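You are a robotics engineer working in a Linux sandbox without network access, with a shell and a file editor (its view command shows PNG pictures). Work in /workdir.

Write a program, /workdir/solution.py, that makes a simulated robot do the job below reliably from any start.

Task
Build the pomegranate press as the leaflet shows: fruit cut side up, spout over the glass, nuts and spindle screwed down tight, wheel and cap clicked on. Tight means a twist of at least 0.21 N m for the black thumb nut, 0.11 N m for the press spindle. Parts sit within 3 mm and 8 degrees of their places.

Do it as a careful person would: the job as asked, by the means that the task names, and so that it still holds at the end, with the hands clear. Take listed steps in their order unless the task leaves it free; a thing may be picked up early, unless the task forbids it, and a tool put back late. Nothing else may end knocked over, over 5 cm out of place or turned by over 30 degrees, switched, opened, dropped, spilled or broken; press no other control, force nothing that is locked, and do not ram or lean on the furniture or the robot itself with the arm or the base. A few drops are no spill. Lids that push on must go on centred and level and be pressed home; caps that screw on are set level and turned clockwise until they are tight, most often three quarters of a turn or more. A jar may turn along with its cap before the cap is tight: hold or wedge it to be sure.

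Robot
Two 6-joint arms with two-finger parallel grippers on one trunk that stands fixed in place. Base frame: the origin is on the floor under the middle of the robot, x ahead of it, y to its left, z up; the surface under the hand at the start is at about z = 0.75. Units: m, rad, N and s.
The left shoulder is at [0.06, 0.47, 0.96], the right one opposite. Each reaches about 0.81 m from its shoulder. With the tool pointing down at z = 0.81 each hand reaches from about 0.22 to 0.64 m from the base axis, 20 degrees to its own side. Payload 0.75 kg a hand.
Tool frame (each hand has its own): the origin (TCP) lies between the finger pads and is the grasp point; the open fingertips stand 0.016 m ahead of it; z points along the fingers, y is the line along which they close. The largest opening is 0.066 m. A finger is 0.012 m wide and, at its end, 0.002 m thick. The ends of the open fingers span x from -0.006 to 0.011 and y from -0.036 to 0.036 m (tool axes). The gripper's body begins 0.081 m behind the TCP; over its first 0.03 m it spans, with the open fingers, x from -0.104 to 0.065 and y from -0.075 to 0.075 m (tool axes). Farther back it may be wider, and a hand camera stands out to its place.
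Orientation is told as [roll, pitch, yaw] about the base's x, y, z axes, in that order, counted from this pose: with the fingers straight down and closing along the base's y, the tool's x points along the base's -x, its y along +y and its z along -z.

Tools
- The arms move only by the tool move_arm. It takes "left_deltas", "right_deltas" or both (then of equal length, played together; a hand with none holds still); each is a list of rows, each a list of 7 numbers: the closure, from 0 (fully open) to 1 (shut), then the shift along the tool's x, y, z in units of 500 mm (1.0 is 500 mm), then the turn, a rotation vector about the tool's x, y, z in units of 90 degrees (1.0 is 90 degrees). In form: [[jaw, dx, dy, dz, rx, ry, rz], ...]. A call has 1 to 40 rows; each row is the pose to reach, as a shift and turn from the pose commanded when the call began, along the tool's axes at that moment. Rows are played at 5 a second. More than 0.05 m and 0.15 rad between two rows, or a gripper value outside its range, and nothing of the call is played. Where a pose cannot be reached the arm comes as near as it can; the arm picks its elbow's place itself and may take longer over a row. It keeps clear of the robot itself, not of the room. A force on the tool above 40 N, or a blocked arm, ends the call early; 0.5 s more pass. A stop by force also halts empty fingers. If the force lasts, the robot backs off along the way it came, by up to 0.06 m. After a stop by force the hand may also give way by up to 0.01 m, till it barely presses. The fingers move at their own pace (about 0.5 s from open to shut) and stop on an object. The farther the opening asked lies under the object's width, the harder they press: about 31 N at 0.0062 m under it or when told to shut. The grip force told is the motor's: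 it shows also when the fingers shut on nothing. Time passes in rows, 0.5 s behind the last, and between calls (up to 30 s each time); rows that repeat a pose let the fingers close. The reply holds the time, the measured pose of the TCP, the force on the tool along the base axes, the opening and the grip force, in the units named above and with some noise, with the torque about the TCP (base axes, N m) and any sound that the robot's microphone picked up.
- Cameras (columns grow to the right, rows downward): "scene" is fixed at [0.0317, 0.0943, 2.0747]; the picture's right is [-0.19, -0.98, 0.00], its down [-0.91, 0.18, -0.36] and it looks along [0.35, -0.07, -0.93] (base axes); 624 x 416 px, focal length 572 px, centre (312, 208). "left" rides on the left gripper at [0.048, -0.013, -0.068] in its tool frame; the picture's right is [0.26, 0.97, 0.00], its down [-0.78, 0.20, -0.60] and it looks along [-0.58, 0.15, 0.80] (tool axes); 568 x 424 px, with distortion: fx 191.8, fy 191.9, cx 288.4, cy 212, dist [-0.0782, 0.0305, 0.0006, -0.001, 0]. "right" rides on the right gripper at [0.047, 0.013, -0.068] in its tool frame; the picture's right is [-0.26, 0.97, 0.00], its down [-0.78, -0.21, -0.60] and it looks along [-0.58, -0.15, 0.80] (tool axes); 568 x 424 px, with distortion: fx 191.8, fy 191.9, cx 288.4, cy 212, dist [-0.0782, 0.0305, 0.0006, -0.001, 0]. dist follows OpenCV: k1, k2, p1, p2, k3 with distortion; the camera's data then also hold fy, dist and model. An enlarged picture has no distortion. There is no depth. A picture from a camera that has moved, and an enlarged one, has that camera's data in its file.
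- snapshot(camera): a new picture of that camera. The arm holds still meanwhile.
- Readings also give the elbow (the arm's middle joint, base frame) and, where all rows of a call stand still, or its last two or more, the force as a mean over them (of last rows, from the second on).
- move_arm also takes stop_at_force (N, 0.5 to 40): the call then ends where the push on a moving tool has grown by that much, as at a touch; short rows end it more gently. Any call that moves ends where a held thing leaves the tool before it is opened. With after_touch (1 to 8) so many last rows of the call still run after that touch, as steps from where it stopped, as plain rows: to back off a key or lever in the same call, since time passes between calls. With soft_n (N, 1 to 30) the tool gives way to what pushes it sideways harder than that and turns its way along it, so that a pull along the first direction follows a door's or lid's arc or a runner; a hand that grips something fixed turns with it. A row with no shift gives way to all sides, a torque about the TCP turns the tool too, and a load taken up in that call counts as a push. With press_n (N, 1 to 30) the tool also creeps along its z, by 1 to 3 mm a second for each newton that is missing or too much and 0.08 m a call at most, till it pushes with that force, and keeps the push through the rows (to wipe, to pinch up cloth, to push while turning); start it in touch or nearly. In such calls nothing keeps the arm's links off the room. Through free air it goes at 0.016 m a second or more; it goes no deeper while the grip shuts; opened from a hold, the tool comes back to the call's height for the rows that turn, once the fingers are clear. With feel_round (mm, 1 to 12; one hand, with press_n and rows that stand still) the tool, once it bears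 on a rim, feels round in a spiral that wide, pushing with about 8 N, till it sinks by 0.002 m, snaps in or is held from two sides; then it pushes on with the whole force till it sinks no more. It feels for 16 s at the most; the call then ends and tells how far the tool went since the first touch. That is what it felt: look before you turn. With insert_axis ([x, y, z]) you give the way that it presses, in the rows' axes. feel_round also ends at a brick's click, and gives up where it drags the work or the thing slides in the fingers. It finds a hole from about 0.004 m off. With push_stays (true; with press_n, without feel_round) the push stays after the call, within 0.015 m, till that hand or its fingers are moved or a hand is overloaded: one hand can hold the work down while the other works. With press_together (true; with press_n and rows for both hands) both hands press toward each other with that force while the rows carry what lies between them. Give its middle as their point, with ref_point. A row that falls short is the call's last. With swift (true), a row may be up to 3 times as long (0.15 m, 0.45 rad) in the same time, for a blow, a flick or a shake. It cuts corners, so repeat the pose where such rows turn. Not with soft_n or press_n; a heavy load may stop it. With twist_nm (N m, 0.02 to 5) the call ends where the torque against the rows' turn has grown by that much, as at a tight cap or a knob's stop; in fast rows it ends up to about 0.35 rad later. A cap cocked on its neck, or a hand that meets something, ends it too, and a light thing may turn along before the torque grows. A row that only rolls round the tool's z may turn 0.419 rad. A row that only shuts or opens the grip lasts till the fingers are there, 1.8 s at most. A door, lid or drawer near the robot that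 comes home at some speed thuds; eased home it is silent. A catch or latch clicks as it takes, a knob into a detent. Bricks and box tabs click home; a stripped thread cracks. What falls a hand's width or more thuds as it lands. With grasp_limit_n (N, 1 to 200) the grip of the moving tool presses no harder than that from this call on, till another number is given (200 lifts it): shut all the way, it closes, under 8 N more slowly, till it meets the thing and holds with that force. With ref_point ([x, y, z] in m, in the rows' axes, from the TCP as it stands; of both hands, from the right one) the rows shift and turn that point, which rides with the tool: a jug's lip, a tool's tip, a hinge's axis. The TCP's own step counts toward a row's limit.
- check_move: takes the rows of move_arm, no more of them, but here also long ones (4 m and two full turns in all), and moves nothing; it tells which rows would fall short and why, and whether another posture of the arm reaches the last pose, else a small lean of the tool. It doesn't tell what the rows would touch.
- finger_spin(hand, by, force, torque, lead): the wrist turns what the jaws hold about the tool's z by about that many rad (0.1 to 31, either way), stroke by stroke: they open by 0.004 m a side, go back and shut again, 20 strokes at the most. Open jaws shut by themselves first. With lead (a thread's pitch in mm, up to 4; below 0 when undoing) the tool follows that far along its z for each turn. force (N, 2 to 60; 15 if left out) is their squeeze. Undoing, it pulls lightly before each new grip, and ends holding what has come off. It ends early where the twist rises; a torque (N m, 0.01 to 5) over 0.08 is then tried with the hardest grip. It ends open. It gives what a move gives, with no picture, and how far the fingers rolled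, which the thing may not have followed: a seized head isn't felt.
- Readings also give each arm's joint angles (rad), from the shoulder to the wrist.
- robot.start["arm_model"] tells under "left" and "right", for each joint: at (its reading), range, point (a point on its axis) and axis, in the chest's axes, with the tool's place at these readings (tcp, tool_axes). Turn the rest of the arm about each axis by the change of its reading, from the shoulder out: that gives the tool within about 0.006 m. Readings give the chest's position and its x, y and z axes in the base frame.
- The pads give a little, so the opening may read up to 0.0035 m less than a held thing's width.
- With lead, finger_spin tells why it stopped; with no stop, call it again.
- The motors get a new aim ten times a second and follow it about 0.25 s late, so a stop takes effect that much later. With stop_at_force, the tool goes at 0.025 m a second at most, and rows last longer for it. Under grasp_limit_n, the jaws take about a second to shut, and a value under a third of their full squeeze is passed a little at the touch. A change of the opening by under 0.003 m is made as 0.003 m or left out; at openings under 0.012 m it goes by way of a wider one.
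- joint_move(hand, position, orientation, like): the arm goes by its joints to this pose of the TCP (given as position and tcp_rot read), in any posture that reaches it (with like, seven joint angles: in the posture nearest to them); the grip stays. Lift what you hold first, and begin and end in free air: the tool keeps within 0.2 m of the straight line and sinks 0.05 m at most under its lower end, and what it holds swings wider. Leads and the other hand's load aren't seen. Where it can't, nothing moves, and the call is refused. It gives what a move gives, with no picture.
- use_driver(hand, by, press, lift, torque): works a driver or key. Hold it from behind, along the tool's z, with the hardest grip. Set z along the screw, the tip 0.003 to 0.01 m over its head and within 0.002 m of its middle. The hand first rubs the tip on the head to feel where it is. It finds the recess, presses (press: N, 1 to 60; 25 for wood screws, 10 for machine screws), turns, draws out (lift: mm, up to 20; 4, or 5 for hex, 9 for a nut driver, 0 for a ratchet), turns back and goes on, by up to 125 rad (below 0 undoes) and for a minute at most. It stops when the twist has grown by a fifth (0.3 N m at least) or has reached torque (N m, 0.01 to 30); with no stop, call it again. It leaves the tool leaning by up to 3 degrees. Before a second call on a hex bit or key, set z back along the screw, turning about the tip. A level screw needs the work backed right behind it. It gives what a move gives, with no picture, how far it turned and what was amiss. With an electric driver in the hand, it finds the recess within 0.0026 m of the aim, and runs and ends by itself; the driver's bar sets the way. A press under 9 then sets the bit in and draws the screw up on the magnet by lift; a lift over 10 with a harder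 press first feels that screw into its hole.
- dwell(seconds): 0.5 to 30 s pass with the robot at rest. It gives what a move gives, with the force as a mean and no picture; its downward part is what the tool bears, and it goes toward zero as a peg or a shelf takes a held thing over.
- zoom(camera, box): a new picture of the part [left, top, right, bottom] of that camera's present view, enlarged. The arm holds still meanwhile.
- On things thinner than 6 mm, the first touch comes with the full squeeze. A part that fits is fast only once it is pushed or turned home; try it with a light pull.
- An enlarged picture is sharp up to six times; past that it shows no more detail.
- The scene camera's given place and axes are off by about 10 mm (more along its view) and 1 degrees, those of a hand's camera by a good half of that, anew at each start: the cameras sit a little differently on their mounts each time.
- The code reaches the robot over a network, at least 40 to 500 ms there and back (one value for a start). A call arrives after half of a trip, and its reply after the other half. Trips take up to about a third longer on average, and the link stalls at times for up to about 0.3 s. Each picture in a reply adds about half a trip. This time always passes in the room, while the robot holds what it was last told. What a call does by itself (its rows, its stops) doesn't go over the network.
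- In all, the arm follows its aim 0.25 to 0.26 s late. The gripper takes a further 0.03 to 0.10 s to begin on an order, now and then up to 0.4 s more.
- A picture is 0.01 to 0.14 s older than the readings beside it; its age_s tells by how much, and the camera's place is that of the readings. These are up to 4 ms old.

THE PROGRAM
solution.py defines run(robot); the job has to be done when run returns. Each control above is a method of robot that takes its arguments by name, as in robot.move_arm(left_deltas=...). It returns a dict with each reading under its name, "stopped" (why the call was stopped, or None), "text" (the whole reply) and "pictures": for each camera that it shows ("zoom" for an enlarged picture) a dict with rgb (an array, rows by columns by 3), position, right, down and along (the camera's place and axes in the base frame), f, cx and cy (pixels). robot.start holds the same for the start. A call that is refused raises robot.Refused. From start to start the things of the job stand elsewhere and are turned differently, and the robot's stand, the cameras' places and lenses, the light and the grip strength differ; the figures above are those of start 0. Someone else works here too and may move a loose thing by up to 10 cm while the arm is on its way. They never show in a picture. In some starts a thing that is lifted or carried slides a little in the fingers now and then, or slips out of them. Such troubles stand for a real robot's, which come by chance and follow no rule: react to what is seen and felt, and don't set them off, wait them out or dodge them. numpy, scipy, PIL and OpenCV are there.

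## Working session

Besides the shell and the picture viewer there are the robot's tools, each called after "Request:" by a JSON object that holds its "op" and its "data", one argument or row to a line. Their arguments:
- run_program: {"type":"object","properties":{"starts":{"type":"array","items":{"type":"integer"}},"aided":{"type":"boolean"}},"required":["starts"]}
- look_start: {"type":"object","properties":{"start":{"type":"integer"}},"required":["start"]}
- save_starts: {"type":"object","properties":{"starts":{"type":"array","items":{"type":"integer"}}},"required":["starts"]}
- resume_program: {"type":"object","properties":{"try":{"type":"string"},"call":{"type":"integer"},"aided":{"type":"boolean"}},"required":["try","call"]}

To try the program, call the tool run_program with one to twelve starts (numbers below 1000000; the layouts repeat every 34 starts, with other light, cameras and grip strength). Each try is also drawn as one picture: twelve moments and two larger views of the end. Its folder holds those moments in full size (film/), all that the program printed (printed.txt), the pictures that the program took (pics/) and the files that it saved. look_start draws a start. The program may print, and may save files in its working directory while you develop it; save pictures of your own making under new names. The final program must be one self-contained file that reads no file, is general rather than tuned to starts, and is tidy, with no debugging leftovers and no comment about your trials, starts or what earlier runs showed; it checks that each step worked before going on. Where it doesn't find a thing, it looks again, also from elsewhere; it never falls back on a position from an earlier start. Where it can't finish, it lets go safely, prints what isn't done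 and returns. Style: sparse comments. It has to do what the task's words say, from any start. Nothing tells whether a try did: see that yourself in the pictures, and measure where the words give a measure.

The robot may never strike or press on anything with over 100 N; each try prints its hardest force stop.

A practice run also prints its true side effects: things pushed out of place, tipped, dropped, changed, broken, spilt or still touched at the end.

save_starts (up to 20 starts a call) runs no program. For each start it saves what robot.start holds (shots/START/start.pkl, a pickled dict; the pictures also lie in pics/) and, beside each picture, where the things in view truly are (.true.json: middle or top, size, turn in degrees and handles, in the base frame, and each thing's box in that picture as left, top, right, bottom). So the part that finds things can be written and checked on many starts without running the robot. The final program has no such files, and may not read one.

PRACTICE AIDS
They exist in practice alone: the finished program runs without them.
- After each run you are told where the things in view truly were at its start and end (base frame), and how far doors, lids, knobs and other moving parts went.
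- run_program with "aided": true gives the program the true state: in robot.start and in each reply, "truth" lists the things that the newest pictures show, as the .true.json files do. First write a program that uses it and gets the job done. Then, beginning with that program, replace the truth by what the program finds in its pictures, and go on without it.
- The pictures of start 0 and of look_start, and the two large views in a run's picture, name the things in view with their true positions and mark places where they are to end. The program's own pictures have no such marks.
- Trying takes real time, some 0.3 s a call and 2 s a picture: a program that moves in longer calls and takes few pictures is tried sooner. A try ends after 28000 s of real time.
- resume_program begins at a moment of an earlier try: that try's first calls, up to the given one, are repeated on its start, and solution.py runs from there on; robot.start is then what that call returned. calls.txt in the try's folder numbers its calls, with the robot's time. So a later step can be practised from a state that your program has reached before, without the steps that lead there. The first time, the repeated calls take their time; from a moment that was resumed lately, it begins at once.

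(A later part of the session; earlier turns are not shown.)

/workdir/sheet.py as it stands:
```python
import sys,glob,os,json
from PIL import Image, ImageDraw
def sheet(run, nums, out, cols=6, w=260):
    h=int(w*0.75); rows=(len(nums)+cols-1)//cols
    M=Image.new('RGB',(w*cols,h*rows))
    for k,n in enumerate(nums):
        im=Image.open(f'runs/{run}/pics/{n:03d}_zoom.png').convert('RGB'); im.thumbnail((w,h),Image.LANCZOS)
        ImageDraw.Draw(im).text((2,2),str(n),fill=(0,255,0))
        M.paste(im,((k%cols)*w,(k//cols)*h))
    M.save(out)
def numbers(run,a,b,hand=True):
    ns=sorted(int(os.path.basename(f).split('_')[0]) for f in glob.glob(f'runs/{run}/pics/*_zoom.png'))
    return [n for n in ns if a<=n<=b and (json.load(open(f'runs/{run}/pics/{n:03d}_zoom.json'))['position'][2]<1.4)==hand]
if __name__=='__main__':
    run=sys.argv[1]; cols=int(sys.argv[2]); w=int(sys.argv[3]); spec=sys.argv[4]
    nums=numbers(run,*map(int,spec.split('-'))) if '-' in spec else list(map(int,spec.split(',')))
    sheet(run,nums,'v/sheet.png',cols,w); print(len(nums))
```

Request:
{"op": "run_program", "data": {
  "starts": [170,171,172,173,174,175,176,177,178,179,180,181]
}}

```text
start 170: the program ran to its end; ended at 2109 s after 1160 calls; force stops 0; side effects: none; picture: runs/064_start170/film.png
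truly, at the start (base frame, m): red press base middle [0.505, 0.005, 0.846], turned -95.0 degrees; small juice glass middle [0.382, 0.265, 0.771], turned 33.0 degrees; small steel strainer middle [0.345, -0.037, 0.761], turned 24.0 degrees; steel juice pan middle [0.503, 0.194, 0.76], turned -165.0 degrees; white drain disc middle [0.73, 0.274, 0.754], turned 107.0 degrees; pomegranate half middle [0.371, 0.162, 0.763], turned 133.0 degrees; perforated press basket middle [0.358, 0.353, 0.775], turned -76.0 degrees; black press plate middle [0.496, 0.364, 0.765], turned 66.0 degrees; red crossbar middle [0.399, -0.231, 0.763], turned -78.0 degrees; press column middle [0.527, -0.154, 0.83], turned -89.0 degrees; brass washer middle [0.474, -0.17, 0.77], turned -89.0 degrees; press column middle [0.528, -0.209, 0.83], turned -89.0 degrees; brass washer middle [0.475, -0.23, 0.77], turned -89.0 degrees; black thumb nut middle [0.609, -0.141, 0.758], turned -152.0 degrees; black thumb nut middle [0.312, -0.152, 0.758], turned 76.0 degrees; press spindle middle [0.618, -0.278, 0.762], turned 153.0 degrees
truly, at the end (base frame, m): red press base middle [0.347, -0.02, 0.846], turned -89.0 degrees; small juice glass middle [0.292, -0.022, 0.787], turned 77.0 degrees; small steel strainer middle [0.292, -0.021, 0.806], turned -37.0 degrees; steel juice pan middle [0.359, -0.019, 0.832], turned -89.0 degrees; white drain disc middle [0.376, -0.02, 0.83], turned 47.0 degrees; pomegranate half middle [0.376, -0.019, 0.848], turned 151.0 degrees; perforated press basket middle [0.376, -0.02, 0.851], turned -76.0 degrees; black press plate middle [0.376, -0.02, 0.877], turned 67.0 degrees; red crossbar middle [0.376, -0.019, 0.919], turned -89.0 degrees; press column middle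 [0.378, -0.091, 0.836], turned -89.0 degrees; brass washer middle [0.378, -0.091, 0.922], turned -86.0 degrees; press column middle [0.374, 0.052, 0.836], turned -148.0 degrees; brass washer middle [0.374, 0.053, 0.922], turned -110.0 degrees; black thumb nut middle [0.374, 0.053, 0.932], turned -136.0 degrees; black thumb nut middle [0.378, -0.091, 0.932], turned 73.0 degrees; black hand wheel middle [0.376, -0.019, 0.959], turned -47.0 degrees
The press is built.

start 171: the program ran to its end; ended at 2446 s after 1355 calls; force stops 0; side effects: none; picture: runs/064_start171/film.png
truly, at the start (base frame, m): red press base middle [0.594, -0.047, 0.846], turned -96.0 degrees; small juice glass middle [0.409, -0.005, 0.771], turned -175.0 degrees; small steel strainer middle [0.323, -0.051, 0.761], turned 116.0 degrees; steel juice pan middle [0.481, 0.162, 0.76], turned -103.0 degrees; white drain disc middle [0.329, 0.133, 0.754], turned 20.0 degrees; pomegranate half middle [0.341, 0.302, 0.763], turned 5.0 degrees; perforated press basket middle [0.54, 0.294, 0.775], turned 107.0 degrees; black press plate middle [0.445, 0.279, 0.765], turned -13.0 degrees; red crossbar middle [0.398, -0.2, 0.763], turned 62.0 degrees; press column middle [0.562, -0.208, 0.83], turned -95.0 degrees; brass washer middle [0.507, -0.219, 0.77], turned -95.0 degrees; press column middle [0.557, -0.263, 0.83], turned -95.0 degrees; brass washer middle [0.503, -0.279, 0.77], turned -95.0 degrees; black thumb nut middle [0.415, -0.327, 0.758], turned -44.0 degrees; black thumb nut middle [0.403, -0.074, 0.758], turned 54.0 degrees; press spindle middle [0.502, -0.39, 0.764], turned -65.0 degrees
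truly, at the end (base frame, m): red press base middle [0.345, -0.038, 0.846], turned -96.0 degrees; small juice glass middle [0.29, -0.033, 0.787], turned 122.0 degrees; small steel strainer middle [0.29, -0.032, 0.806], turned 126.0 degrees; steel juice pan middle [0.356, -0.039, 0.832], turned -95.0 degrees; white drain disc middle [0.373, -0.04, 0.83], turned 29.0 degrees; pomegranate half middle [0.372, -0.04, 0.848], turned 44.0 degrees; perforated press basket middle [0.373, -0.041, 0.851], turned 100.0 degrees; black press plate middle [0.374, -0.041, 0.877], turned -3.0 degrees; red crossbar middle [0.373, -0.04, 0.919], turned 85.0 degrees; press column middle [0.366, -0.112, 0.836], turned -89.0 degrees; press column middle [0.38, 0.03, 0.836], turned -120.0 degrees; brass washer middle [0.366, -0.112, 0.922], turned -118.0 degrees; black thumb nut middle [0.38, 0.031, 0.932], turned -120.0 degrees; black thumb nut middle [0.366, -0.113, 0.932], turned 35.0 degrees; black hand wheel middle [0.373, -0.04, 0.959], turned 155.0 degrees; red centre cap middle [0.373, -0.04, 0.97], turned 44.0 degrees
The press is built.

start 172: the program ran to its end; ended at 2110 s after 1337 calls; force stops 0; side effects: none; picture: runs/064_start172/film.png
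truly, at the start (base frame, m): red press base middle [0.474, 0.009, 0.846], turned -89.0 degrees; small juice glass middle [0.629, 0.06, 0.771], turned -80.0 degrees; small steel strainer middle [0.315, -0.006, 0.761], turned -46.0 degrees; steel juice pan middle [0.587, 0.171, 0.76], turned -93.0 degrees; white drain disc middle [0.334, 0.177, 0.754], turned -70.0 degrees; pomegranate half middle [0.399, 0.275, 0.763], turned 23.0 degrees; perforated press basket middle [0.748, 0.257, 0.775], turned -112.0 degrees; black press plate middle [0.582, 0.326, 0.765], turned 13.0 degrees; red crossbar middle [0.406, -0.219, 0.763], turned -90.0 degrees; press column middle [0.519, -0.132, 0.83], turned -86.0 degrees; brass washer middle [0.467, -0.15, 0.77], turned -86.0 degrees; press column middle [0.522, -0.187, 0.83], turned -86.0 degrees; brass washer middle [0.471, -0.21, 0.77], turned -86.0 degrees; black thumb nut middle [0.621, -0.197, 0.758], turned 131.0 degrees; black thumb nut middle [0.348, -0.159, 0.758], turned -53.0 degrees; press spindle middle [0.594, -0.067, 0.761], turned -51.0 degrees
truly, at the end (base frame, m): red press base middle [0.349, 0.039, 0.846], turned -90.0 degrees; small juice glass middle [0.295, 0.038, 0.787], turned -21.0 degrees; small steel strainer middle [0.295, 0.039, 0.806], turned -47.0 degrees; steel juice pan middle [0.361, 0.038, 0.832], turned -91.0 degrees; white drain disc middle [0.378, 0.038, 0.83], turned -100.0 degrees; pomegranate half middle [0.378, 0.038, 0.848], turned 22.0 degrees; perforated press basket middle [0.378, 0.039, 0.851], turned -88.0 degrees; black press plate middle [0.377, 0.039, 0.877], turned 12.0 degrees; red crossbar middle [0.378, 0.038, 0.919], turned -90.0 degrees; press column middle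 [0.377, -0.033, 0.836], turned -82.0 degrees; brass washer middle [0.377, -0.034, 0.922], turned -91.0 degrees; press column middle [0.379, 0.111, 0.836], turned -136.0 degrees; brass washer middle [0.379, 0.111, 0.922], turned -113.0 degrees; black thumb nut middle [0.377, -0.033, 0.932], turned 120.0 degrees; black thumb nut middle [0.378, 0.111, 0.932], turned -115.0 degrees; black hand wheel middle [0.378, 0.038, 0.959], turned 21.0 degrees
The press is built.

start 173: the program ran to its end; ended at 2520 s after 1172 calls; force stops 0; side effects: none; picture: runs/064_start173/film.png
truly, at the start (base frame, m): red press base middle [0.502, 0.0, 0.846], turned -90.0 degrees; small juice glass middle [0.312, 0.089, 0.771], turned 97.0 degrees; small steel strainer middle [0.635, -0.08, 0.761], turned 31.0 degrees; steel juice pan middle [0.555, 0.175, 0.76], turned -110.0 degrees; white drain disc middle [0.42, 0.324, 0.754], turned -21.0 degrees; pomegranate half middle [0.398, 0.192, 0.763], turned -39.0 degrees; perforated press basket middle [0.647, 0.353, 0.775], turned -69.0 degrees; black press plate middle [0.538, 0.314, 0.765], turned 165.0 degrees; red crossbar middle [0.41, -0.235, 0.763], turned -90.0 degrees; press column middle [0.517, -0.179, 0.83], turned -88.0 degrees; brass washer middle [0.465, -0.196, 0.77], turned -88.0 degrees; press column middle [0.519, -0.234, 0.83], turned -88.0 degrees; brass washer middle [0.467, -0.256, 0.77], turned -88.0 degrees; black thumb nut middle [0.627, -0.216, 0.758], turned 79.0 degrees; black thumb nut middle [0.323, -0.175, 0.758], turned 170.0 degrees; press spindle middle [0.364, -0.102, 0.762], turned -28.0 degrees
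truly, at the end (base frame, m): red press base middle [0.354, 0.04, 0.846], turned -92.0 degrees; small juice glass middle [0.298, 0.042, 0.787], turned 98.0 degrees; small steel strainer middle [0.299, 0.042, 0.806], turned 0.0 degrees; steel juice pan middle [0.365, 0.039, 0.832], turned -92.0 degrees; pomegranate half middle [0.383, 0.039, 0.848], turned -38.0 degrees; perforated press basket middle [0.383, 0.039, 0.851], turned -69.0 degrees; black press plate middle [0.383, 0.04, 0.877], turned 165.0 degrees; red crossbar middle [0.382, 0.039, 0.919], turned 89.0 degrees; press column middle [0.38, -0.032, 0.836], turned -93.0 degrees; press column middle [0.384, 0.112, 0.836], turned -142.0 degrees; brass washer middle [0.384, 0.111, 0.922], turned -123.0 degrees; black thumb nut middle [0.384, 0.111, 0.932], turned 35.0 degrees; black thumb nut middle [0.38, -0.033, 0.932], turned 97.0 degrees; press spindle middle [0.382, 0.039, 0.926], turned -57.0 degrees; black hand wheel middle [0.382, 0.039, 0.959], turned 121.0 degrees; red centre cap middle [0.382, 0.039, 0.97], turned 116.0 degrees
Setback with the spindle: the spindle has left the fingers
The press is built.

start 174: the program ran to its end; ended at 2307 s after 1306 calls; force stops 0; side effects: none; picture: runs/064_start174/film.png
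truly, at the start (base frame, m): red press base middle [0.479, -0.012, 0.846], turned -93.0 degrees; small juice glass middle [0.309, 0.184, 0.771], turned -28.0 degrees; small steel strainer middle [0.322, 0.01, 0.761], turned 88.0 degrees; steel juice pan middle [0.59, 0.162, 0.76], turned -95.0 degrees; white drain disc middle [0.448, 0.35, 0.754], turned -121.0 degrees; pomegranate half middle [0.332, 0.29, 0.763], turned 89.0 degrees; perforated press basket middle [0.467, 0.23, 0.775], turned -179.0 degrees; black press plate middle [0.655, 0.338, 0.765], turned -13.0 degrees; red crossbar middle [0.415, -0.224, 0.763], turned -88.0 degrees; press column middle [0.545, -0.16, 0.83], turned -90.0 degrees; brass washer middle [0.492, -0.175, 0.77], turned -90.0 degrees; press column middle [0.545, -0.215, 0.83], turned -90.0 degrees; brass washer middle [0.492, -0.235, 0.77], turned -90.0 degrees; black thumb nut middle [0.386, 0.124, 0.758], turned 27.0 degrees; black thumb nut middle [0.621, -0.121, 0.758], turned -128.0 degrees; press spindle middle [0.429, -0.349, 0.762], turned 20.0 degrees
truly, at the end (base frame, m): red press base middle [0.352, -0.027, 0.846], turned -90.0 degrees; small juice glass middle [0.298, -0.026, 0.787], turned -74.0 degrees; small steel strainer middle [0.298, -0.027, 0.806], turned 27.0 degrees; steel juice pan middle [0.364, -0.027, 0.832], turned -90.0 degrees; white drain disc middle [0.381, -0.028, 0.83], turned -121.0 degrees; pomegranate half middle [0.38, -0.027, 0.848], turned 136.0 degrees; perforated press basket middle [0.38, -0.027, 0.851], turned 179.0 degrees; black press plate middle [0.382, -0.027, 0.877], turned 2.0 degrees; red crossbar middle [0.381, -0.027, 0.919], turned -90.0 degrees; press column middle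 [0.381, -0.099, 0.836], turned -90.0 degrees; brass washer middle [0.381, -0.099, 0.922], turned -90.0 degrees; press column middle [0.381, 0.044, 0.836], turned -147.0 degrees; brass washer middle [0.381, 0.045, 0.922], turned -112.0 degrees; black thumb nut middle [0.381, 0.045, 0.932], turned 29.0 degrees; black thumb nut middle [0.381, -0.099, 0.932], turned -169.0 degrees; press spindle middle [0.381, -0.027, 0.926], turned 170.0 degrees
The press is built.

start 175: the program ran to its end; ended at 2636 s after 1369 calls; force stops 0; side effects: none; picture: runs/064_start175/film.png
truly, at the start (base frame, m): red press base middle [0.502, 0.0, 0.846], turned -90.0 degrees; small juice glass middle [0.333, 0.074, 0.771], turned 55.0 degrees; small steel strainer middle [0.319, -0.082, 0.761], turned 161.0 degrees; steel juice pan middle [0.501, 0.223, 0.76], turned -86.0 degrees; white drain disc middle [0.323, 0.194, 0.754], turned 124.0 degrees; pomegranate half middle [0.349, 0.366, 0.763], turned 98.0 degrees; perforated press basket middle [0.605, 0.336, 0.775], turned 30.0 degrees; black press plate middle [0.444, 0.357, 0.765], turned -3.0 degrees; red crossbar middle [0.451, -0.206, 0.763], turned -112.0 degrees; press column middle [0.644, -0.173, 0.83], turned -105.0 degrees; brass washer middle [0.589, -0.174, 0.77], turned -105.0 degrees; press column middle [0.63, -0.226, 0.83], turned -105.0 degrees; brass washer middle [0.574, -0.232, 0.77], turned -105.0 degrees; black thumb nut middle [0.639, 0.068, 0.758], turned 88.0 degrees; black thumb nut middle [0.335, -0.28, 0.758], turned -128.0 degrees; press spindle middle [0.644, -0.076, 0.762], turned 82.0 degrees
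truly, at the end (base frame, m): red press base middle [0.349, -0.035, 0.846], turned -89.0 degrees; small juice glass middle [0.294, -0.035, 0.787], turned 53.0 degrees; small steel strainer middle [0.295, -0.036, 0.806], turned 161.0 degrees; steel juice pan middle [0.36, -0.035, 0.832], turned -88.0 degrees; white drain disc middle [0.378, -0.034, 0.83], turned 139.0 degrees; pomegranate half middle [0.376, -0.035, 0.848], turned 130.0 degrees; perforated press basket middle [0.378, -0.034, 0.851], turned 31.0 degrees; black press plate middle [0.377, -0.034, 0.877], turned -3.0 degrees; red crossbar middle [0.378, -0.034, 0.919], turned -90.0 degrees; brass washer middle [0.379, -0.106, 0.922], turned -73.0 degrees; black thumb nut middle [0.379, -0.107, 0.932], turned 79.0 degrees; black thumb nut middle [0.377, 0.037, 0.932], turned -168.0 degrees; press spindle middle [0.378, -0.034, 0.926], turned 30.0 degrees; black hand wheel middle [0.378, -0.034, 0.959], turned 74.0 degrees; red centre cap middle [0.378, -0.034, 0.97], turned 122.0 degrees
Setback with the spindle: the fingers did not close on the spindle
The press is built.

start 176: the program ran to its end; ended at 2284 s after 1377 calls; force stops 0; side effects: none; picture: runs/064_start176/film.png
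truly, at the start (base frame, m): red press base middle [0.561, 0.12, 0.846], turned -98.0 degrees; small juice glass middle [0.374, 0.184, 0.771], turned -16.0 degrees; small steel strainer middle [0.331, 0.004, 0.761], turned -77.0 degrees; steel juice pan middle [0.503, 0.331, 0.76], turned -18.0 degrees; white drain disc middle [0.334, 0.284, 0.754], turned -156.0 degrees; pomegranate half middle [0.35, 0.379, 0.763], turned 79.0 degrees; perforated press basket middle [0.48, 0.462, 0.775], turned -104.0 degrees; black press plate middle [0.373, 0.469, 0.765], turned 31.0 degrees; red crossbar middle [0.41, -0.135, 0.763], turned -90.0 degrees; press column middle [0.533, -0.076, 0.83], turned -96.0 degrees; brass washer middle [0.479, -0.086, 0.77], turned -96.0 degrees; press column middle [0.528, -0.131, 0.83], turned -96.0 degrees; brass washer middle [0.473, -0.145, 0.77], turned -96.0 degrees; black thumb nut middle [0.412, 0.086, 0.758], turned 10.0 degrees; black thumb nut middle [0.426, -0.001, 0.758], turned -127.0 degrees; press spindle middle [0.639, -0.084, 0.762], turned -41.0 degrees
truly, at the end (base frame, m): red press base middle [0.346, 0.143, 0.846], turned -92.0 degrees; small juice glass middle [0.292, 0.146, 0.787], turned -33.0 degrees; small steel strainer middle [0.292, 0.145, 0.806], turned -108.0 degrees; steel juice pan middle [0.358, 0.143, 0.832], turned -92.0 degrees; white drain disc middle [0.375, 0.142, 0.83], turned 172.0 degrees; pomegranate half middle [0.375, 0.143, 0.848], turned 78.0 degrees; perforated press basket middle [0.375, 0.142, 0.851], turned -104.0 degrees; black press plate middle [0.376, 0.143, 0.877], turned 28.0 degrees; red crossbar middle [0.376, 0.143, 0.919], turned -92.0 degrees; press column middle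 [0.378, 0.215, 0.836], turned -37.0 degrees; brass washer middle [0.373, 0.071, 0.922], turned -112.0 degrees; press column middle [0.373, 0.07, 0.836], turned -114.0 degrees; brass washer middle [0.377, 0.214, 0.922], turned -48.0 degrees; black thumb nut middle [0.377, 0.214, 0.932], turned -3.0 degrees; black thumb nut middle [0.373, 0.071, 0.932], turned -89.0 degrees; black hand wheel middle [0.376, 0.143, 0.959], turned 170.0 degrees
The press is built.

start 177: the program ran to its end; ended at 2323 s after 1450 calls; force stops 0; side effects: none; picture: runs/064_start177/film.png
truly, at the start (base frame, m): red press base middle [0.52, -0.002, 0.846], turned -100.0 degrees; small juice glass middle [0.301, 0.086, 0.771], turned -47.0 degrees; small steel strainer middle [0.323, 0.193, 0.761], turned 118.0 degrees; steel juice pan middle [0.567, 0.191, 0.76], turned -84.0 degrees; white drain disc middle [0.475, 0.332, 0.754], turned 150.0 degrees; pomegranate half middle [0.431, 0.174, 0.763], turned 177.0 degrees; perforated press basket middle [0.631, 0.346, 0.775], turned -38.0 degrees; black press plate middle [0.33, 0.294, 0.765], turned -58.0 degrees; red crossbar middle [0.437, -0.22, 0.763], turned -74.0 degrees; press column middle [0.593, -0.172, 0.83], turned -75.0 degrees; brass washer middle [0.545, -0.2, 0.77], turned -75.0 degrees; press column middle [0.607, -0.225, 0.83], turned -75.0 degrees; brass washer middle [0.561, -0.258, 0.77], turned -75.0 degrees; black thumb nut middle [0.33, -0.038, 0.758], turned 44.0 degrees; black thumb nut middle [0.322, -0.218, 0.758], turned -102.0 degrees; press spindle middle [0.683, -0.321, 0.766], turned -14.0 degrees
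truly, at the end (base frame, m): red press base middle [0.349, -0.04, 0.846], turned -90.0 degrees; small juice glass middle [0.294, -0.04, 0.787], turned -76.0 degrees; small steel strainer middle [0.294, -0.041, 0.806], turned 119.0 degrees; steel juice pan middle [0.361, -0.04, 0.832], turned -90.0 degrees; pomegranate half middle [0.378, -0.04, 0.848], turned 178.0 degrees; perforated press basket middle [0.377, -0.04, 0.851], turned -39.0 degrees; black press plate middle [0.377, -0.04, 0.877], turned -14.0 degrees; red crossbar middle [0.377, -0.039, 0.919], turned -90.0 degrees; press column middle [0.378, -0.112, 0.836], turned -68.0 degrees; press column middle [0.377, 0.032, 0.836], turned -105.0 degrees; black thumb nut middle [0.377, 0.032, 0.932], turned 34.0 degrees; black thumb nut middle [0.378, -0.112, 0.932], turned -118.0 degrees; black hand wheel middle [0.377, -0.039, 0.959], turned 176.0 degrees; red centre cap middle [0.377, -0.039, 0.97], turned -141.0 degrees
Setback with the pan: the pan is not where it was
The press is built.

start 178: the program ran to its end; ended at 2148 s after 1318 calls; force stops 0; side effects: none; picture: runs/064_start178/film.png
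truly, at the start (base frame, m): red press base middle [0.547, 0.078, 0.846], turned -104.0 degrees; small juice glass middle [0.358, 0.161, 0.771], turned -18.0 degrees; small steel strainer middle [0.358, 0.08, 0.761], turned -69.0 degrees; steel juice pan middle [0.619, 0.339, 0.76], turned 166.0 degrees; white drain disc middle [0.435, 0.269, 0.754], turned 137.0 degrees; pomegranate half middle [0.312, 0.309, 0.763], turned -83.0 degrees; perforated press basket middle [0.466, 0.392, 0.775], turned 135.0 degrees; black press plate middle [0.323, 0.402, 0.765], turned 74.0 degrees; red crossbar middle [0.41, -0.185, 0.763], turned -90.0 degrees; press column middle [0.549, -0.109, 0.83], turned -88.0 degrees; brass washer middle [0.496, -0.126, 0.77], turned -88.0 degrees; press column middle [0.551, -0.164, 0.83], turned -88.0 degrees; brass washer middle [0.498, -0.186, 0.77], turned -88.0 degrees; black thumb nut middle [0.314, -0.046, 0.758], turned 178.0 degrees; black thumb nut middle [0.33, -0.137, 0.758], turned 149.0 degrees; press spindle middle [0.481, -0.228, 0.766], turned -177.0 degrees
truly, at the end (base frame, m): red press base middle [0.36, 0.056, 0.846], turned -98.0 degrees; small juice glass middle [0.307, 0.064, 0.787], turned 52.0 degrees; small steel strainer middle [0.306, 0.064, 0.806], turned -137.0 degrees; steel juice pan middle [0.373, 0.055, 0.832], turned -98.0 degrees; white drain disc middle [0.389, 0.052, 0.83], turned 129.0 degrees; pomegranate half middle [0.388, 0.051, 0.848], turned -89.0 degrees; perforated press basket middle [0.389, 0.053, 0.851], turned 132.0 degrees; black press plate middle [0.39, 0.053, 0.877], turned 64.0 degrees; red crossbar middle [0.389, 0.052, 0.919], turned -98.0 degrees; press column middle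 [0.378, -0.019, 0.836], turned -77.0 degrees; press column middle [0.399, 0.124, 0.836], turned -123.0 degrees; brass washer middle [0.399, 0.124, 0.922], turned -98.0 degrees; black thumb nut middle [0.378, -0.019, 0.932], turned 152.0 degrees; black thumb nut middle [0.398, 0.124, 0.932], turned 10.0 degrees; black hand wheel middle [0.389, 0.052, 0.959], turned 136.0 degrees; red centre cap middle [0.389, 0.052, 0.97], turned 32.0 degrees
Setback with the glass: the press is not where it was
Setback with the nut: the fingers did not close on the nut
The press is built.

start 179: the program ran to its end; ended at 2274 s after 1518 calls; force stops 0; side effects: none; picture: runs/064_start179/film.png
truly, at the start (base frame, m): red press base middle [0.497, -0.014, 0.846], turned -90.0 degrees; small juice glass middle [0.305, 0.084, 0.771], turned -95.0 degrees; small steel strainer middle [0.346, 0.003, 0.761], turned -139.0 degrees; steel juice pan middle [0.585, 0.214, 0.76], turned -90.0 degrees; white drain disc middle [0.456, 0.2, 0.754], turned -108.0 degrees; pomegranate half middle [0.326, 0.256, 0.763], turned -41.0 degrees; perforated press basket middle [0.658, 0.085, 0.775], turned 173.0 degrees; black press plate middle [0.537, 0.332, 0.765], turned -69.0 degrees; red crossbar middle [0.426, -0.246, 0.763], turned -90.0 degrees; press column middle [0.534, -0.168, 0.83], turned -88.0 degrees; brass washer middle [0.482, -0.185, 0.77], turned -88.0 degrees; press column middle [0.536, -0.223, 0.83], turned -88.0 degrees; brass washer middle [0.484, -0.245, 0.77], turned -88.0 degrees; black thumb nut middle [0.336, -0.16, 0.758], turned -39.0 degrees; black thumb nut middle [0.616, -0.175, 0.758], turned 169.0 degrees; press spindle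 middle [0.51, -0.357, 0.762], turned 176.0 degrees
truly, at the end (base frame, m): red press base middle [0.358, 0.041, 0.846], turned -88.0 degrees; small juice glass middle [0.303, 0.04, 0.787], turned -108.0 degrees; small steel strainer middle [0.304, 0.039, 0.806], turned -92.0 degrees; steel juice pan middle [0.37, 0.04, 0.832], turned -89.0 degrees; white drain disc middle [0.387, 0.041, 0.83], turned -106.0 degrees; pomegranate half middle [0.387, 0.04, 0.848], turned -39.0 degrees; perforated press basket middle [0.387, 0.041, 0.851], turned 107.0 degrees; black press plate middle [0.387, 0.041, 0.877], turned -67.0 degrees; red crossbar middle [0.387, 0.042, 0.919], turned 92.0 degrees; press column middle [0.389, -0.03, 0.836], turned -51.0 degrees; brass washer middle [0.389, -0.03, 0.922], turned -58.0 degrees; press column middle [0.385, 0.114, 0.836], turned -150.0 degrees; brass washer middle [0.386, 0.114, 0.922], turned -110.0 degrees; black thumb nut middle [0.385, 0.113, 0.932], turned -138.0 degrees; black thumb nut middle [0.389, -0.031, 0.932], turned 97.0 degrees; black hand wheel middle [0.387, 0.042, 0.959], turned -140.0 degrees
Setback with the basket: the basket is not where it was
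Setback with the cap: the cap does not sit right
Setback with the cap: the cap does not sit right
Not done: cap

start 180: the program ran to its end; ended at 2421 s after 1384 calls; force stops 0; side effects: none; picture: runs/064_start180/film.png
truly, at the start (base frame, m): red press base middle [0.511, -0.009, 0.846], turned -97.0 degrees; small juice glass middle [0.347, 0.37, 0.771], turned -102.0 degrees; small steel strainer middle [0.484, 0.267, 0.761], turned -33.0 degrees; steel juice pan middle [0.519, 0.165, 0.76], turned -91.0 degrees; white drain disc middle [0.348, 0.16, 0.754], turned -122.0 degrees; pomegranate half middle [0.308, 0.284, 0.763], turned -92.0 degrees; perforated press basket middle [0.637, 0.349, 0.775], turned 64.0 degrees; black press plate middle [0.447, 0.363, 0.765], turned -46.0 degrees; red crossbar middle [0.41, -0.244, 0.763], turned -82.0 degrees; press column middle [0.536, -0.169, 0.83], turned -84.0 degrees; brass washer middle [0.485, -0.189, 0.77], turned -84.0 degrees; press column middle [0.542, -0.223, 0.83], turned -84.0 degrees; brass washer middle [0.491, -0.249, 0.77], turned -84.0 degrees; black thumb nut middle [0.314, -0.193, 0.758], turned -105.0 degrees; black thumb nut middle [0.614, -0.165, 0.758], turned 177.0 degrees; press spindle middle [0.514, -0.35, 0.765], turned -8.0 degrees
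truly, at the end (base frame, m): red press base middle [0.348, -0.043, 0.846], turned -91.0 degrees; small juice glass middle [0.292, -0.041, 0.787], turned -103.0 degrees; small steel strainer middle [0.292, -0.041, 0.806], turned -33.0 degrees; steel juice pan middle [0.36, -0.043, 0.832], turned -91.0 degrees; white drain disc middle [0.376, -0.044, 0.83], turned -123.0 degrees; pomegranate half middle [0.376, -0.044, 0.848], turned -35.0 degrees; perforated press basket middle [0.375, -0.043, 0.851], turned 63.0 degrees; black press plate middle [0.376, -0.044, 0.877], turned -47.0 degrees; red crossbar middle [0.376, -0.044, 0.919], turned -91.0 degrees; press column middle [0.374, -0.116, 0.836], turned -69.0 degrees; press column middle [0.378, 0.028, 0.836], turned -130.0 degrees; black thumb nut middle [0.378, 0.029, 0.932], turned 155.0 degrees; black thumb nut middle [0.375, -0.115, 0.932], turned 163.0 degrees; black hand wheel middle [0.376, -0.044, 0.959], turned 62.0 degrees; red centre cap middle [0.387, -0.042, 0.973], turned -92.0 degrees
Setback with the cap: the cap does not sit right
Setback with the cap: the cap is not where it was
Setback with the cap: the cap is not to be seen
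Setback with the cap: the cap is not to be seen
Setback with the cap: the cap is not to be seen
Setback with the cap: the cap is not to be seen
Setback with the cap: the cap is not to be seen
Not done: cap

start 181: the program ran to its end; ended at 668 s after 362 calls; force stops 0; side effects: fp pan is still touched; picture: runs/064_start181/film.png
truly, at the start (base frame, m): red press base middle [0.514, -0.007, 0.846], turned -87.0 degrees; small juice glass middle [0.432, 0.23, 0.771], turned -12.0 degrees; small steel strainer middle [0.357, 0.12, 0.761], turned 138.0 degrees; steel juice pan middle [0.594, 0.222, 0.76], turned -52.0 degrees; white drain disc middle [0.346, 0.368, 0.754], turned 115.0 degrees; pomegranate half middle [0.308, 0.27, 0.763], turned -84.0 degrees; perforated press basket middle [0.607, 0.361, 0.775], turned 27.0 degrees; black press plate middle [0.433, 0.349, 0.765], turned -10.0 degrees; red crossbar middle [0.402, -0.25, 0.763], turned -92.0 degrees; press column middle [0.541, -0.164, 0.83], turned -85.0 degrees; brass washer middle [0.49, -0.184, 0.77], turned -85.0 degrees; press column middle [0.546, -0.219, 0.83], turned -85.0 degrees; brass washer middle [0.495, -0.244, 0.77], turned -85.0 degrees; black thumb nut middle [0.624, -0.151, 0.758], turned -161.0 degrees; black thumb nut middle [0.309, -0.21, 0.758], turned 7.0 degrees; press spindle middle [0.385, 0.025, 0.762], turned -75.0 degrees
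truly, at the end (base frame, m): red press base middle [0.331, -0.02, 0.846], turned -76.0 degrees; small juice glass middle [0.277, -0.033, 0.787], turned -13.0 degrees; small steel strainer middle [0.277, -0.034, 0.806], turned 122.0 degrees; steel juice pan middle [0.313, -0.051, 0.839], turned -91.0 degrees; white drain disc middle [0.346, 0.368, 0.754], turned 115.0 degrees; pomegranate half middle [0.308, 0.27, 0.763], turned -84.0 degrees; perforated press basket middle [0.607, 0.361, 0.775], turned 27.0 degrees; black press plate middle [0.433, 0.349, 0.765], turned -10.0 degrees; red crossbar middle [0.402, -0.25, 0.763], turned -92.0 degrees; press column middle [0.541, -0.164, 0.83], turned -85.0 degrees; brass washer middle [0.49, -0.184, 0.77], turned -85.0 degrees; press column middle [0.546, -0.219, 0.83], turned -85.0 degrees; brass washer middle [0.495, -0.244, 0.77], turned -85.0 degrees; black thumb nut middle [0.624, -0.151, 0.758], turned -161.0 degrees; black thumb nut middle [0.309, -0.21, 0.758], turned 7.0 degrees; press spindle middle [0.412, 0.142, 0.761], turned -137.0 degrees
Setback with the pan: the left arm has fallen short of its way
Setback with the pan: row 1 steps farther than a row can; nothing moved
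Setback with the pan: row 1 steps farther than a row can; nothing moved
Setback with the pan: row 1 steps farther than a row can; nothing moved
Setback with the pan: row 1 steps farther than a row can; nothing moved
Setback with the pan: row 1 steps farther than a row can; nothing moved
Setback with the pan: row 1 steps farther than a row can; nothing moved
While standing back: row 1 steps farther than a row can; nothing moved
While standing back: row 1 steps farther than a row can; nothing moved
While standing back: row 1 steps farther than a row can; nothing moved
Not done: pan, disc, fruit, basket, plate, column, column, crossbar, washer, washer, nut, nut, spindle, wheel, cap
```

```bash
cd /workdir && rm -rf runs/064_start17[0-7]/pics; tail -22 runs/064_start181/calls.txt | tr '\n' ';'; echo; python - <<'EOF'
from sheet import *
ns=numbers('064_start181',0,2000)[-12:]; print(ns, numbers('064_start181',0,2000,False)[-5:]); sheet('064_start181',ns,'v/sheet.png',6,260)
ns=numbers('064_start179',0,3000)[-36:]; sheet('064_start179',ns,'v/sheet2.png',6,260)
EOF
```

```text
332 622.1 s move_arm;333 622.5 s zoom;334 623.1 s zoom;335 626.0 s move_arm;336 627.7 s move_arm;337 629.0 s move_arm;338 630.3 s move_arm;339 632.2 s move_arm;340 633.5 s move_arm;341 634.8 s move_arm;342 636.3 s move_arm;343 638.0 s move_arm;344 646.6 s move_arm;345 649.0 s move_arm;346 649.4 s zoom;347 651.5 s zoom;348 652.1 s zoom;349 656.5 s move_arm;350 658.6 s move_arm;351 659.0 s zoom;352 660.6 s move_arm;353 662.0 s move_arm;
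[337, 338, 339, 342, 355, 356, 375, 376, 388, 389, 391, 394] [367, 368, 369, 370, 371]
```

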